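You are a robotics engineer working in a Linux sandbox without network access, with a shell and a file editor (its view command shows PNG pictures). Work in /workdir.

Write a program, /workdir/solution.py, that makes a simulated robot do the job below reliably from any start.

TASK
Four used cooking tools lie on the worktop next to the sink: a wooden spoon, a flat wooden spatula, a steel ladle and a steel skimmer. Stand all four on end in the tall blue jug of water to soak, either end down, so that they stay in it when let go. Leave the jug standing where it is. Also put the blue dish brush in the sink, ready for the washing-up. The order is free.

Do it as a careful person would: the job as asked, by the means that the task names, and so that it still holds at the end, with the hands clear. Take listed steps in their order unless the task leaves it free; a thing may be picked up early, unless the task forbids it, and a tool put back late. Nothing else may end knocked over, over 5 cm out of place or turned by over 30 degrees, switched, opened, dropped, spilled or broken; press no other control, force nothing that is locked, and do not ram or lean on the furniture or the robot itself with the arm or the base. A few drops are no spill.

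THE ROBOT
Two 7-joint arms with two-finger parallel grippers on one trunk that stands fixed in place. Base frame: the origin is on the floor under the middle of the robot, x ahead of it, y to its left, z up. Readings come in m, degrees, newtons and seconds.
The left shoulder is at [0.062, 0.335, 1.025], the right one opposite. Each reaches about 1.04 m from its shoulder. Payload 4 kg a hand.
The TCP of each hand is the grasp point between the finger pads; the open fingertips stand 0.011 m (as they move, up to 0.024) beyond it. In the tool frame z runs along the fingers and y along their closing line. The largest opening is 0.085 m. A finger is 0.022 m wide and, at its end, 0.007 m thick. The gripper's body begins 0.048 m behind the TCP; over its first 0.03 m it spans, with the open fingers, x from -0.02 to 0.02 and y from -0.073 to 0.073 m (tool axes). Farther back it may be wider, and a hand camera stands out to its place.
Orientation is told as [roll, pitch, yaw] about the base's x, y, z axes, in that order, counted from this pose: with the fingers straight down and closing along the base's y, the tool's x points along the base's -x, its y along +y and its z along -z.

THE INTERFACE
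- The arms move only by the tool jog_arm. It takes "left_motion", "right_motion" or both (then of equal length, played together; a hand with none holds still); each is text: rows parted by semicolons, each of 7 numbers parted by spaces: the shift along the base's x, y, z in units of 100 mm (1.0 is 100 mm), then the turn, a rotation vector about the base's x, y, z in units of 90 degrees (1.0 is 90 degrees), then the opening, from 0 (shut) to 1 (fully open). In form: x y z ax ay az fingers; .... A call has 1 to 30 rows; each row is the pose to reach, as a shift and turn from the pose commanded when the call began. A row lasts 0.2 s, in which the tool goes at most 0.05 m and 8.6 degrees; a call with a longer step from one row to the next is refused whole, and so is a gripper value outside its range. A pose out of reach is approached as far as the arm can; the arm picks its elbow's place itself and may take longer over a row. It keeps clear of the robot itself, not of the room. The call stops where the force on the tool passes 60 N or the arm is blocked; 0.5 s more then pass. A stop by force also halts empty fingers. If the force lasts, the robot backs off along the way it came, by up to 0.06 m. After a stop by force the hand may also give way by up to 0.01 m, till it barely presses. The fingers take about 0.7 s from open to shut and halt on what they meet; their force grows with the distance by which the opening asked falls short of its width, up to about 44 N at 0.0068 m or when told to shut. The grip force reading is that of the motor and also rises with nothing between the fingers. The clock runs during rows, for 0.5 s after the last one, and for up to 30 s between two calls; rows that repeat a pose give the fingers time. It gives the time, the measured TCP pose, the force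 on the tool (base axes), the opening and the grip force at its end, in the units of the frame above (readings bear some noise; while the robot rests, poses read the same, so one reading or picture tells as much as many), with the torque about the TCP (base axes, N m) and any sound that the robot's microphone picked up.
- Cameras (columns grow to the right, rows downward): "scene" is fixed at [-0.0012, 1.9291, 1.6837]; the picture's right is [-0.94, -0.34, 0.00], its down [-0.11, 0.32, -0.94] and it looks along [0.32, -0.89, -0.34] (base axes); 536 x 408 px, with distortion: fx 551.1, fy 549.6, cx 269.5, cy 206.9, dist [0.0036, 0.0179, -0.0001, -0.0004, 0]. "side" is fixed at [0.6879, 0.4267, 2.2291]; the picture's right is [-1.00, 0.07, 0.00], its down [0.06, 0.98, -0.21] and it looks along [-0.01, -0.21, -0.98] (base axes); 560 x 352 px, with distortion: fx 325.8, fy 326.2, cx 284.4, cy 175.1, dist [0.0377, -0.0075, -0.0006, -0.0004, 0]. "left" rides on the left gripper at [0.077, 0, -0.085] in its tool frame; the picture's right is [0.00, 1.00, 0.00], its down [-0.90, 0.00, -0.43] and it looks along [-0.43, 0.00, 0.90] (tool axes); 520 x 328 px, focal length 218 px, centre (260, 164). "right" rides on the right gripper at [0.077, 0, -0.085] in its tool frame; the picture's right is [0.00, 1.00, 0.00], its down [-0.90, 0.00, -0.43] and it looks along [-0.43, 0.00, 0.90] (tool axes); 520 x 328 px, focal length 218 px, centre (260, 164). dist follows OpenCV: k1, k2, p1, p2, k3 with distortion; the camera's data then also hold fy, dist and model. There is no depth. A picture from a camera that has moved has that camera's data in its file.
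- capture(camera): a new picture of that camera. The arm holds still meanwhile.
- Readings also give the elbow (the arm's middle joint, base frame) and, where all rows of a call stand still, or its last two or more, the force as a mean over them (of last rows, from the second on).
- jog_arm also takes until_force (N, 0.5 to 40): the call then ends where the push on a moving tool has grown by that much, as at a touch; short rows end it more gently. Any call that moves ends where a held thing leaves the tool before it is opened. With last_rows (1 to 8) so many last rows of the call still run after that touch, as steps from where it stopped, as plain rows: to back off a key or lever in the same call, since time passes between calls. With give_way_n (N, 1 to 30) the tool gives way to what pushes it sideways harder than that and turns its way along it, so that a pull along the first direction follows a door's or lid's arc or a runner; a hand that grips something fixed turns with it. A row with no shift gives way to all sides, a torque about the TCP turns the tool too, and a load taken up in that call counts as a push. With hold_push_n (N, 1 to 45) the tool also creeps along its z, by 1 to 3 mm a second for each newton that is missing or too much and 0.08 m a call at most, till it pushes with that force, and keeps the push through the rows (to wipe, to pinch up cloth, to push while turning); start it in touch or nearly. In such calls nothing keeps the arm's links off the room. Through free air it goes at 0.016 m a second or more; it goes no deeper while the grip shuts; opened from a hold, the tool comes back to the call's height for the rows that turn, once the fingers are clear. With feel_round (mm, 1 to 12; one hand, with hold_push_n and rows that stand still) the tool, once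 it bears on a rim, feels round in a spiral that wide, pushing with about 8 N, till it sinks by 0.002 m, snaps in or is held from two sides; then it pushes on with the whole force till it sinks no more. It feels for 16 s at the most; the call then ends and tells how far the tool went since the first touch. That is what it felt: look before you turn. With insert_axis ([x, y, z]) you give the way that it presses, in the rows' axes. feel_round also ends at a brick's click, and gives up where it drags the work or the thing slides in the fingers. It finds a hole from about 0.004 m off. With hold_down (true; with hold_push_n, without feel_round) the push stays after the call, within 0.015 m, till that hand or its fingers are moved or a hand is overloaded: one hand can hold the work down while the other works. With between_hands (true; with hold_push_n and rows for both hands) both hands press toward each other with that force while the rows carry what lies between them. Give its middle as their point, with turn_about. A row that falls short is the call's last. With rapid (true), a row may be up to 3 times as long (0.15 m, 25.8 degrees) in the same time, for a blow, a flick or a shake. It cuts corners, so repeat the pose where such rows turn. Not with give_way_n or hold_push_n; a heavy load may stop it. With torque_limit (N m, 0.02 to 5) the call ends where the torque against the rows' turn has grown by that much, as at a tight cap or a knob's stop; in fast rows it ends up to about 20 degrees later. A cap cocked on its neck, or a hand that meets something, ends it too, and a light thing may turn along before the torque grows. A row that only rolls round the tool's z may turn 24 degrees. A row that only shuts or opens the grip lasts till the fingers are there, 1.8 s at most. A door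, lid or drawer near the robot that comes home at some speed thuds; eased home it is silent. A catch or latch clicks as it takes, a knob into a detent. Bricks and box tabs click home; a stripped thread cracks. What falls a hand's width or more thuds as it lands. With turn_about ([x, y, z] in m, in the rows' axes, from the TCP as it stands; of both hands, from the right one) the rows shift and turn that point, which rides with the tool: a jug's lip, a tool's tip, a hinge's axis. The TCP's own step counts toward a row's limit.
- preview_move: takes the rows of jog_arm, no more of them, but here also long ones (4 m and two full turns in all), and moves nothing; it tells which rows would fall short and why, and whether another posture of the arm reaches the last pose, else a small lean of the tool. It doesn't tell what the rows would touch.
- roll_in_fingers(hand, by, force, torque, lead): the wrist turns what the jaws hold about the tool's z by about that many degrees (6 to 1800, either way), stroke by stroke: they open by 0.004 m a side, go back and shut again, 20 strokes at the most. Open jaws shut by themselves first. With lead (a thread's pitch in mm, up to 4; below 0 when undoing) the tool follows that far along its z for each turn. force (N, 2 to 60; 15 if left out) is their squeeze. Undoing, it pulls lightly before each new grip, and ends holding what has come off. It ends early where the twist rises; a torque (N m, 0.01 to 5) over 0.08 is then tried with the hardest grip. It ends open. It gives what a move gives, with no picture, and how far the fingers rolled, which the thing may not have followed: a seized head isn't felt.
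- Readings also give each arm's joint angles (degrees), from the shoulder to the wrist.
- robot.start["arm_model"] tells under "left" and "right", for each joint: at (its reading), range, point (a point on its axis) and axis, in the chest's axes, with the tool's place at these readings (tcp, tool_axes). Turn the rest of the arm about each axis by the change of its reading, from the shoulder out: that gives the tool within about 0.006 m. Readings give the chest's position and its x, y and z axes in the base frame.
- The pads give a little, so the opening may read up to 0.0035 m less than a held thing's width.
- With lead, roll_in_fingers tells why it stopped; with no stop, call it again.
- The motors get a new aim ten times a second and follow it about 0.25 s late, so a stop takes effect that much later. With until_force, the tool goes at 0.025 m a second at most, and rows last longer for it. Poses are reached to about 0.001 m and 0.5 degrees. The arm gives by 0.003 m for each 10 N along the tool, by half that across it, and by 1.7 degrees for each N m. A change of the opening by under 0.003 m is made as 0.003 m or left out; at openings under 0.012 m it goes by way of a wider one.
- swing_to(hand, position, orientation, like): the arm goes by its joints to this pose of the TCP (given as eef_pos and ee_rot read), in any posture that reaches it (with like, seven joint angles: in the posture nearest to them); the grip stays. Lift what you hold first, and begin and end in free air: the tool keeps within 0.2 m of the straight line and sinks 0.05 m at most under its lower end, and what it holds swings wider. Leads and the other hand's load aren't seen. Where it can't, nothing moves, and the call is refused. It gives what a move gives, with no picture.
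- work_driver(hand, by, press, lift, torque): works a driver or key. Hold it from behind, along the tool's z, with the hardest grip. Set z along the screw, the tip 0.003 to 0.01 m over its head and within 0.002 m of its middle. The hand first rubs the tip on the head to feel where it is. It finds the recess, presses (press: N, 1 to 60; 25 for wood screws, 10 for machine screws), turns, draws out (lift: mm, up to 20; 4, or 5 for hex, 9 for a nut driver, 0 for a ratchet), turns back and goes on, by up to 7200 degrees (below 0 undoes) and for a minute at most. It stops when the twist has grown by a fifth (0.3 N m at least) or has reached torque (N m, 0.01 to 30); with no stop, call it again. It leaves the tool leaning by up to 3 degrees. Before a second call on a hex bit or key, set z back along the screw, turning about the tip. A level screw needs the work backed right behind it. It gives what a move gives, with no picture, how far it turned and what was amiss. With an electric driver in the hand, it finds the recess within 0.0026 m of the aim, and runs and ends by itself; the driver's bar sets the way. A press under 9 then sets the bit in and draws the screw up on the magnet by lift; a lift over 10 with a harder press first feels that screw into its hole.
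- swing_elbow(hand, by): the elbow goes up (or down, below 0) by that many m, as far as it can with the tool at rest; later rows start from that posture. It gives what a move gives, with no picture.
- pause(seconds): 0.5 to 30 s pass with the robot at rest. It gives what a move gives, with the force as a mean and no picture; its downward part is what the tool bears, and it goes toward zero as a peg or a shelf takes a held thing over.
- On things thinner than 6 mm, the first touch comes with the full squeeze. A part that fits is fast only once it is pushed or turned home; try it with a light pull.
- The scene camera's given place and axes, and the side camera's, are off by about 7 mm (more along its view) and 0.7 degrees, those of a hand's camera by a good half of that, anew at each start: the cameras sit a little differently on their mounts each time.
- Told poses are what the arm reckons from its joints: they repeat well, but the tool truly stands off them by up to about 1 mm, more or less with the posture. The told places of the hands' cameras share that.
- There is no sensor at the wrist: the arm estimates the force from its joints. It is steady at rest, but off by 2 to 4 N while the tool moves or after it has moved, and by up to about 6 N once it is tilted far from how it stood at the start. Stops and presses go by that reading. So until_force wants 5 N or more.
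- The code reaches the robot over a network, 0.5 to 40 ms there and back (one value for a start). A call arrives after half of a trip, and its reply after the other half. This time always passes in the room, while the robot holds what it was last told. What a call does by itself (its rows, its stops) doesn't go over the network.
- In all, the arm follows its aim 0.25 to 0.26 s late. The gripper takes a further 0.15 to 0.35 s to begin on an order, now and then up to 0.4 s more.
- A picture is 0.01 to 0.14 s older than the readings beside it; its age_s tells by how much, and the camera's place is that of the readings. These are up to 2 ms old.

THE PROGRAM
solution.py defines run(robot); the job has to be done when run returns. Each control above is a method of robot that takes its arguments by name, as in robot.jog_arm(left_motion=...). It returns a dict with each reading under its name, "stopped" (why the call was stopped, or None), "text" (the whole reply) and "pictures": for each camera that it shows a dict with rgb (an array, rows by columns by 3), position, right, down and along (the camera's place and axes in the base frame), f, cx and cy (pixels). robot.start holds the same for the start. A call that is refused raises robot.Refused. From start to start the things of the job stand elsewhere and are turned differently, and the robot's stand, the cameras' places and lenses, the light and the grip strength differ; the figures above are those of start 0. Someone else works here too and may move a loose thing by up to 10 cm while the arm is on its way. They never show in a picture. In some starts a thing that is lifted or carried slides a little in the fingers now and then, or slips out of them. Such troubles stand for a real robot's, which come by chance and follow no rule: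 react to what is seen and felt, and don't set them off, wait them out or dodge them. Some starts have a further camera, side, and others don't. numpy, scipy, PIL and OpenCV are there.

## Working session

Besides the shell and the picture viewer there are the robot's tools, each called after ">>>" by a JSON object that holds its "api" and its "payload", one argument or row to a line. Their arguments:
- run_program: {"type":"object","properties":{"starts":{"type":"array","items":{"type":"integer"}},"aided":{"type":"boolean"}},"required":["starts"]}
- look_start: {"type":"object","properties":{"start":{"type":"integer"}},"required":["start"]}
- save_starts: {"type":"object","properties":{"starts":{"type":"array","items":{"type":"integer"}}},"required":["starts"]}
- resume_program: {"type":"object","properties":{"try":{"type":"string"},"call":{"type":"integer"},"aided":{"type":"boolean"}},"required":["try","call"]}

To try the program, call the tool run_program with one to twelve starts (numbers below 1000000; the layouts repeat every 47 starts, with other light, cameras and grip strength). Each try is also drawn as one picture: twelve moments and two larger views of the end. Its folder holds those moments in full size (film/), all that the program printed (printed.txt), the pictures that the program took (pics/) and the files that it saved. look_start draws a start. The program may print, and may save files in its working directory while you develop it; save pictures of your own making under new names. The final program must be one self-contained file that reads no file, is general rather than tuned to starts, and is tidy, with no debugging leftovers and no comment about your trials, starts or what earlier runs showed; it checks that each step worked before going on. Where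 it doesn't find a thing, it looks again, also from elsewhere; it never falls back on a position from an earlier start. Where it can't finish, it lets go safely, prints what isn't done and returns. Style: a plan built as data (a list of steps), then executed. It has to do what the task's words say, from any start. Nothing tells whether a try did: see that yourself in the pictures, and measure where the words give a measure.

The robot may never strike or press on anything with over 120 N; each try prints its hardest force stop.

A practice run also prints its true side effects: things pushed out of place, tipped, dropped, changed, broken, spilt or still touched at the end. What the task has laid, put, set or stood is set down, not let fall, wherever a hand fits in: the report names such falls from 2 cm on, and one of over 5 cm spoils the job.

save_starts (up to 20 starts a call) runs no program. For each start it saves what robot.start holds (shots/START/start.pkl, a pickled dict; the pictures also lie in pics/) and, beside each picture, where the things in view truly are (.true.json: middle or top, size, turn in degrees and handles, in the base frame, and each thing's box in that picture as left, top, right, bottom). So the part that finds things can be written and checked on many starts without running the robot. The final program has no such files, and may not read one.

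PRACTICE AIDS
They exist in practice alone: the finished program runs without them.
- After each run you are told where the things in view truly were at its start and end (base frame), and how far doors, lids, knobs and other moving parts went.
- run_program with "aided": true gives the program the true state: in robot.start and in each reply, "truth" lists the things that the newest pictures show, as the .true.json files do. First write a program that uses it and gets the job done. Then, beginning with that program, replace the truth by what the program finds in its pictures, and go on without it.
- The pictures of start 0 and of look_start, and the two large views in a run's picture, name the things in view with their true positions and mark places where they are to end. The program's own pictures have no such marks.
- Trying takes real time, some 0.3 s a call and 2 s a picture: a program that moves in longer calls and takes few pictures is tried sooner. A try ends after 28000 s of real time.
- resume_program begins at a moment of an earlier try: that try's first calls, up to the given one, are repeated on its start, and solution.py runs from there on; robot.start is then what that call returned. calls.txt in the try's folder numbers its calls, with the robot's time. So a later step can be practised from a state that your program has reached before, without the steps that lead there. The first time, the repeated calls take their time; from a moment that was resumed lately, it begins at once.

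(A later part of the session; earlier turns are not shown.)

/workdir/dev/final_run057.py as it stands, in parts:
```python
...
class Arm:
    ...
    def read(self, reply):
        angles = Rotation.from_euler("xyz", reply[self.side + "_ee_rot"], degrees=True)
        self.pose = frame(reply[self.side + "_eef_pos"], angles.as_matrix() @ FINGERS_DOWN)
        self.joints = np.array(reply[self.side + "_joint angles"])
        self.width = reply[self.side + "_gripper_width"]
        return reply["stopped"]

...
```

```bash
cd /workdir; cmp solution.py dev/final_run057.py && cmp solution.py runs/057_start4748/solution.py && echo "solution.py is the tested file"; cat runs/057_*/printed.txt | wc -c; python3 - <<'EOF'
import cv2,glob,re,numpy as np
ims=[]
for d in sorted(glob.glob('/workdir/runs/057_*')):
    s=''.join({'jog_arm':'j','swing_to':'s','capture':'c','preview_move':'p'}[l.split()[-1]] for l in open(d+'/calls.txt'))
    print(d[-4:],s)
    fs=sorted(glob.glob(d+'/film/*.png'))
    im=cv2.imread(fs[-1]) if fs else cv2.imread(d+'/film.png')[600:,:640]
    im=cv2.resize(im,(400,300),interpolation=cv2.INTER_AREA); cv2.putText(im,d[-4:],(5,20),0,0.7,(0,255,255),2); ims.append(im)
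cv2.imwrite('/tmp/ends.png',np.vstack([np.hstack(ims[r:r+4]) for r in (0,4,8)]))
EOF
```

```text
solution.py is the tested file
0
4748 sscscsscscscscscscsscjscjjjjssssjjjjjjjjscsscsscjscjjjjpjcpjpcjjjcjjjjjscscsscjscjjjjpjcpjpcjjjcjjjjjscscsscjscjjjjpjcpjpcjjjjcjjjjjsssscscscjscjjjjpjcpjpcjjjcjjjjjscs
4749 sscscsscscscscscscsscjscjjjjsjjjjjjjscsscsscjscjjjjpjcpjpcjjjcjjjjjscscsscjscjjjjpjcpjpcjjjcjjjjjssscscsscjscjjjjpjcpjpcjjjcjjjjjsscsscsscscjscjjjjpjcpjpcjjjcjjjjjssscs
4754 sscscssscscscscscscsscjscjjjjssssjjjjjjjscscsscjscjjjjpjcpjpssjscjjjcjjjjjscscsssscjscjjjjpjcpjpcjjjcjjjjjscscsscjscjjjjpjjjscscscscsscsscjsscjsscsscjsscjjjjpjcpjpcjjjcjjjjjscscsscjscjjjjpjcpjpcjspjsjjjjjjsscsscjscjjjjpjcpjpsjsscjjjcjjjjjscs
4757 sscscssscscscscscscsscjscjjjjsjjjjjjjsscsscsscjscjjjjpjcpjpcjjjcjjjjjscscsscjscjjjjpjcpjpcjjjcjjjjjscscsscjscjjjjpjcpjpcjjjcjjjjjscscscjscjjjjpjcpjpcjjjcjjjjjscs
4760 sscscsscscscscscscsscjscjjjjsjjjjjjjscsscsscjscjjjjpjcpjpcjjjcjjjjjscscssssscjscjjjjpjcpjpcjjjcjjjjjsscscsscjscjjjjpjcpjpcjjjcjjjjjscscsscjscjjjjpjcpjpcjjjcjjjjjssscs
4765 sscscsscscscscscscsscjscjjjjssssjjjjjjjsscsscsscjscjjjjpjcpjpcjjjcjjjjjscscsscjscjjjjpjcpjpcjjjcjjjjjsscscsscjscjjjjpjjjscscscscscssscjscjjjjsjjjjjjsscsscjscjjjjpjcpjpcjjjcjjjjjsscscsscjscjjjjpjcpjsjsscjjjcjjjjjsscs
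4768 sscscsscscscscscscsscjscjjjjsssjjjjjjjscsscsscjscjjjjpjcpjpcjjjcjjjjjsscscsscjscjjjjpjcpjpcjjjcjjjjjsscscsscjscjjjjpjcpjpcjjjcjjjjjsscscsscjscjjjjsjjjjjjsscsscjscjjjjpjcpjpcjjjcjjjjjsscs
4770 ssscscsscscscscscscsscjscjjjjssjjjjjjjjscsscsscjscjjjjpjcpjpcjjjcjjjjjscscsscjscjjjjpjcpjpcjjjcjjjjjsscscsscjscjjjjpjcpjpcjjjcjjjjjscscssscjscjjjjsjjjjjssscsscjscjjjjpjjjscscscscscsscjscjjjjpjcpjpcjjjcjjjjjssscs
4781 ssscscsscscscscscscsscjscjjjjsjjjjjjjscsscsscjscjjjjpjcpjpcjjjcjjjjjscscsscjscjjjjpjcpjpcjjjcjjjjjsscscsscjscjjjjpjcpjpcjjjcjjjjjsscscscjscjjjjpjcpjpcjjjcjjjjjscs
4787 sscscsscscscscscscscjscjjjjsssjjjjjjjscscsscjscjjjjpjcpjpcjjjcjjjjjscscsscjscjjjjpjcpjpcjjjcjjjjjsscscsscjscjjjjpjcpjpjjsscjjjcjjjjjscscsscjscjjjjpjcpjpspjsjjjjjjsscsscjscjjjjpjcpjpssssscjjjcjjjjjsscs
4788 sscscssscscscscscscsscjscjjjjssjjjjjjjscsscsscjscjjjjpjcpjpcjjjcjjjjjscscsscjscjjjjpjcpjpcjjjcjjjjjscscsscjscjjjjpjcpjpcjjjcjjjjjscscssscjscjjjjsjjjjjsscsscjscjjjjpjcpjpcjjjcjjspjsjjjjjjsscsscjscjjjjpjcpjpcjjjjjjjjscs
4791 sssscscsscscscscscscscjscjjjjsssjjjjjsscjscjjjjsssjjjjjjjscsjscsscjscjjjjpjcpjpcjjjcjjjjjscscsscjscjjjjpjcpjpcjjjcjjjjjscscsscjscjjjjpjcpjpcjjjcjjjjjscscscsscjscjjjjpjcpjpcjjjcjjjjjscs
```

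View /tmp/ends.png

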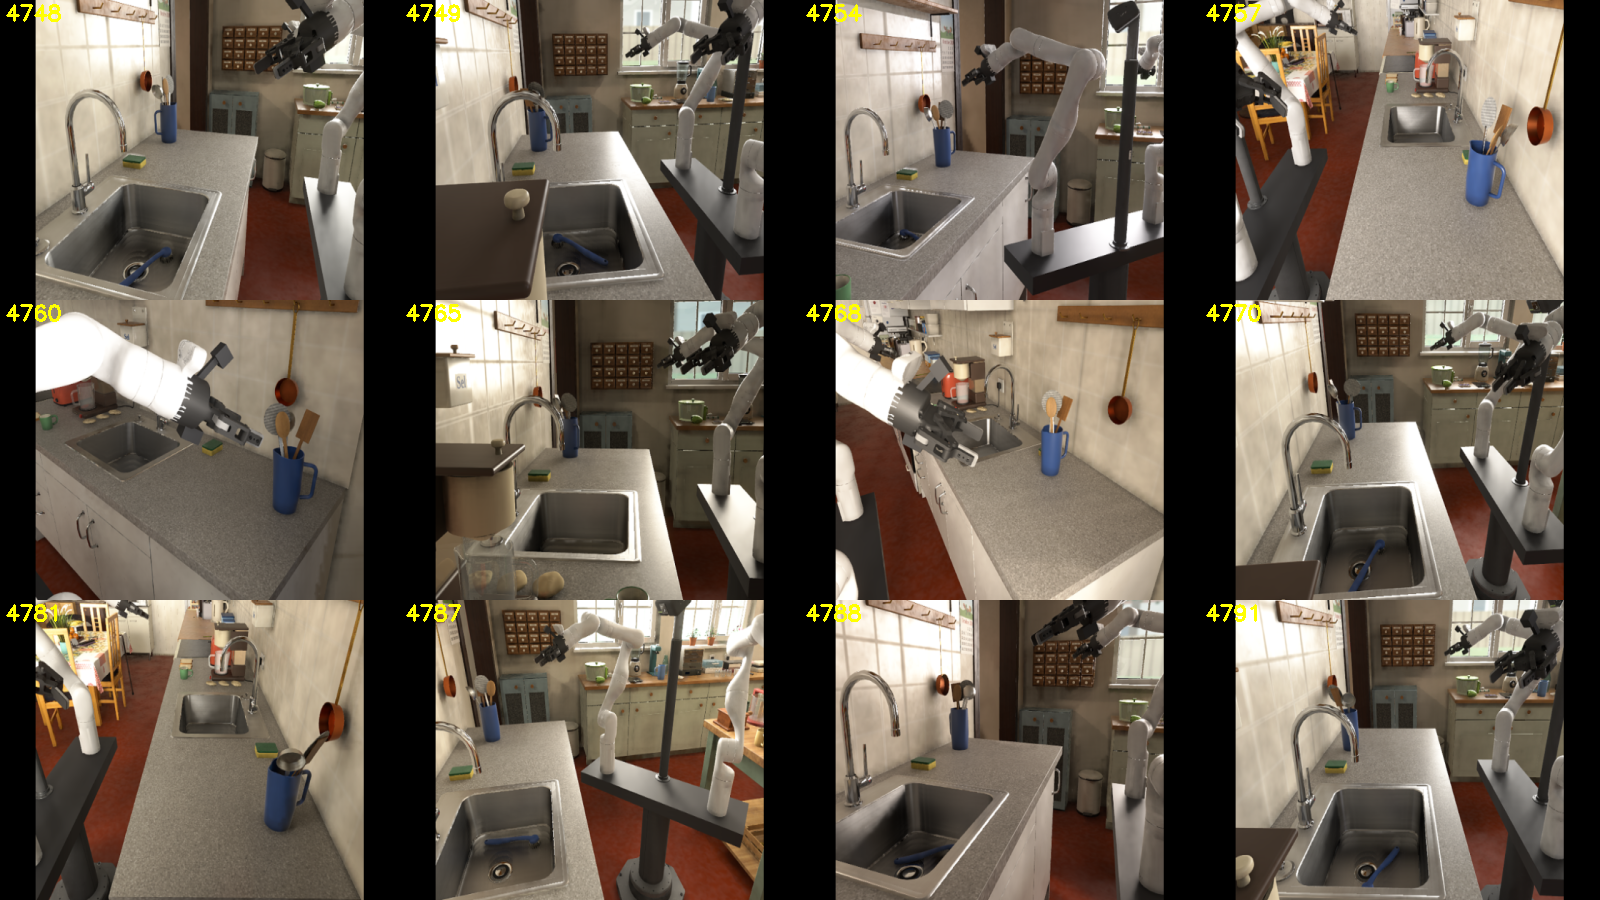

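```bash
cd /workdir && cmp solution.py dev/final_run057.py && echo identical && wc -l solution.py && python -c "import ast;ast.parse(open('solution.py').read());print('parses')" && grep -nE "open\(|truth|pickle|np\.load|imread|imwrite|\.save\(" solution.py; grep -nE "^(import|from) " solution.py; ls /tmp/ends.png
```

```text
identical
1892 solution.py
parses
7:import contextlib
8:import copy
9:import itertools
10:from dataclasses import dataclass
12:import cv2
13:import numpy as np
14:from scipy import optimize
15:from scipy.spatial.transform import Rotation
/tmp/ends.png
```

View /tmp/ends.png

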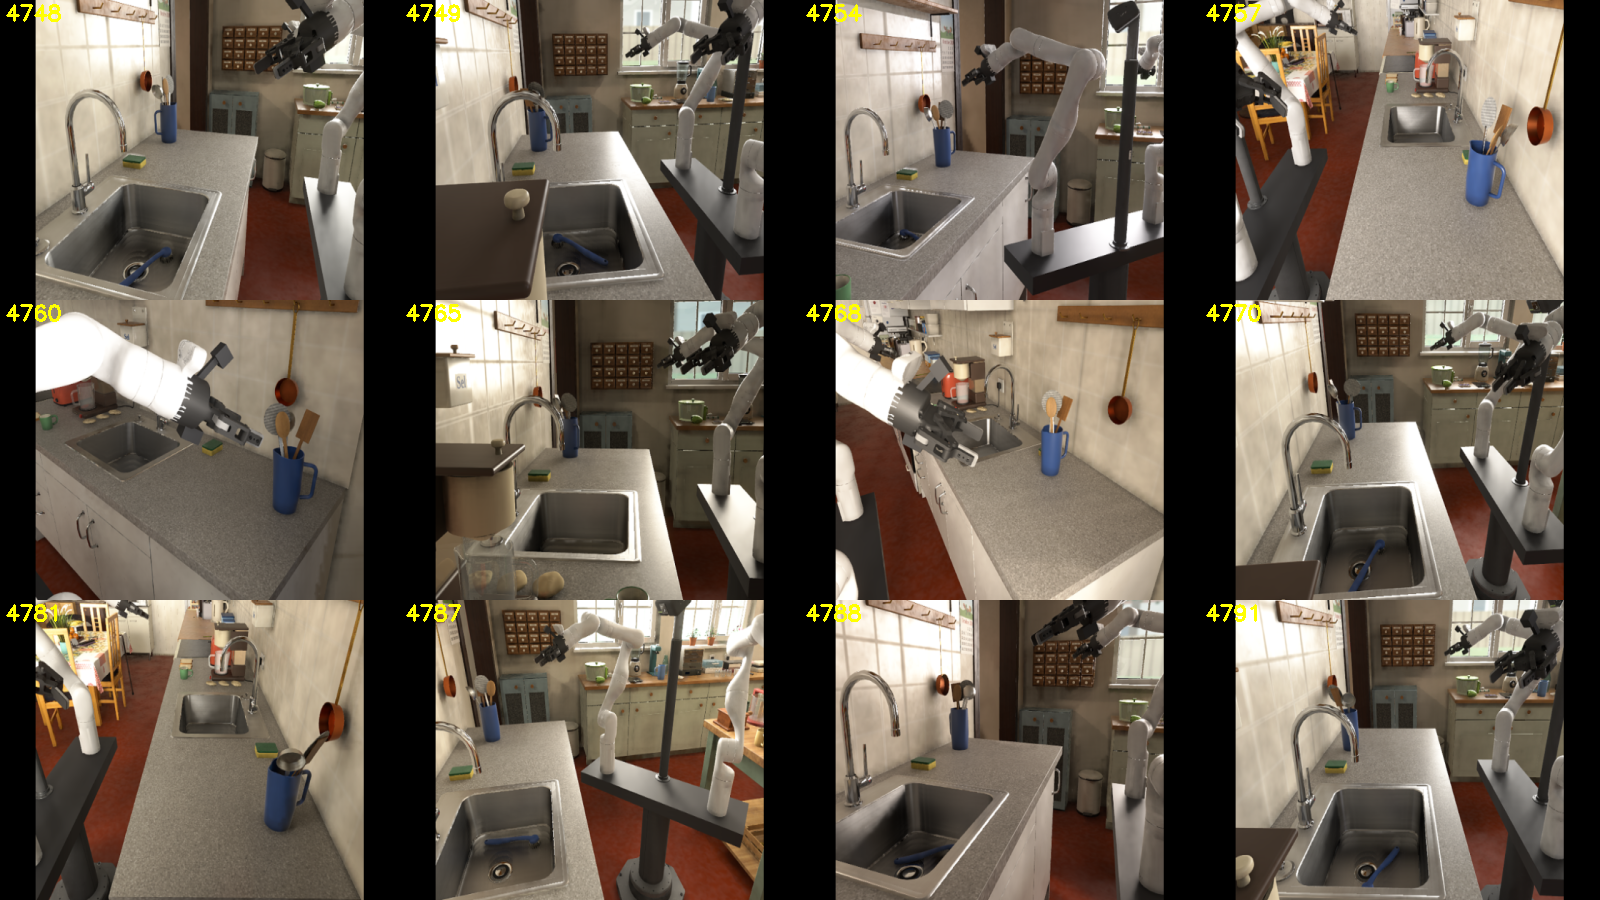

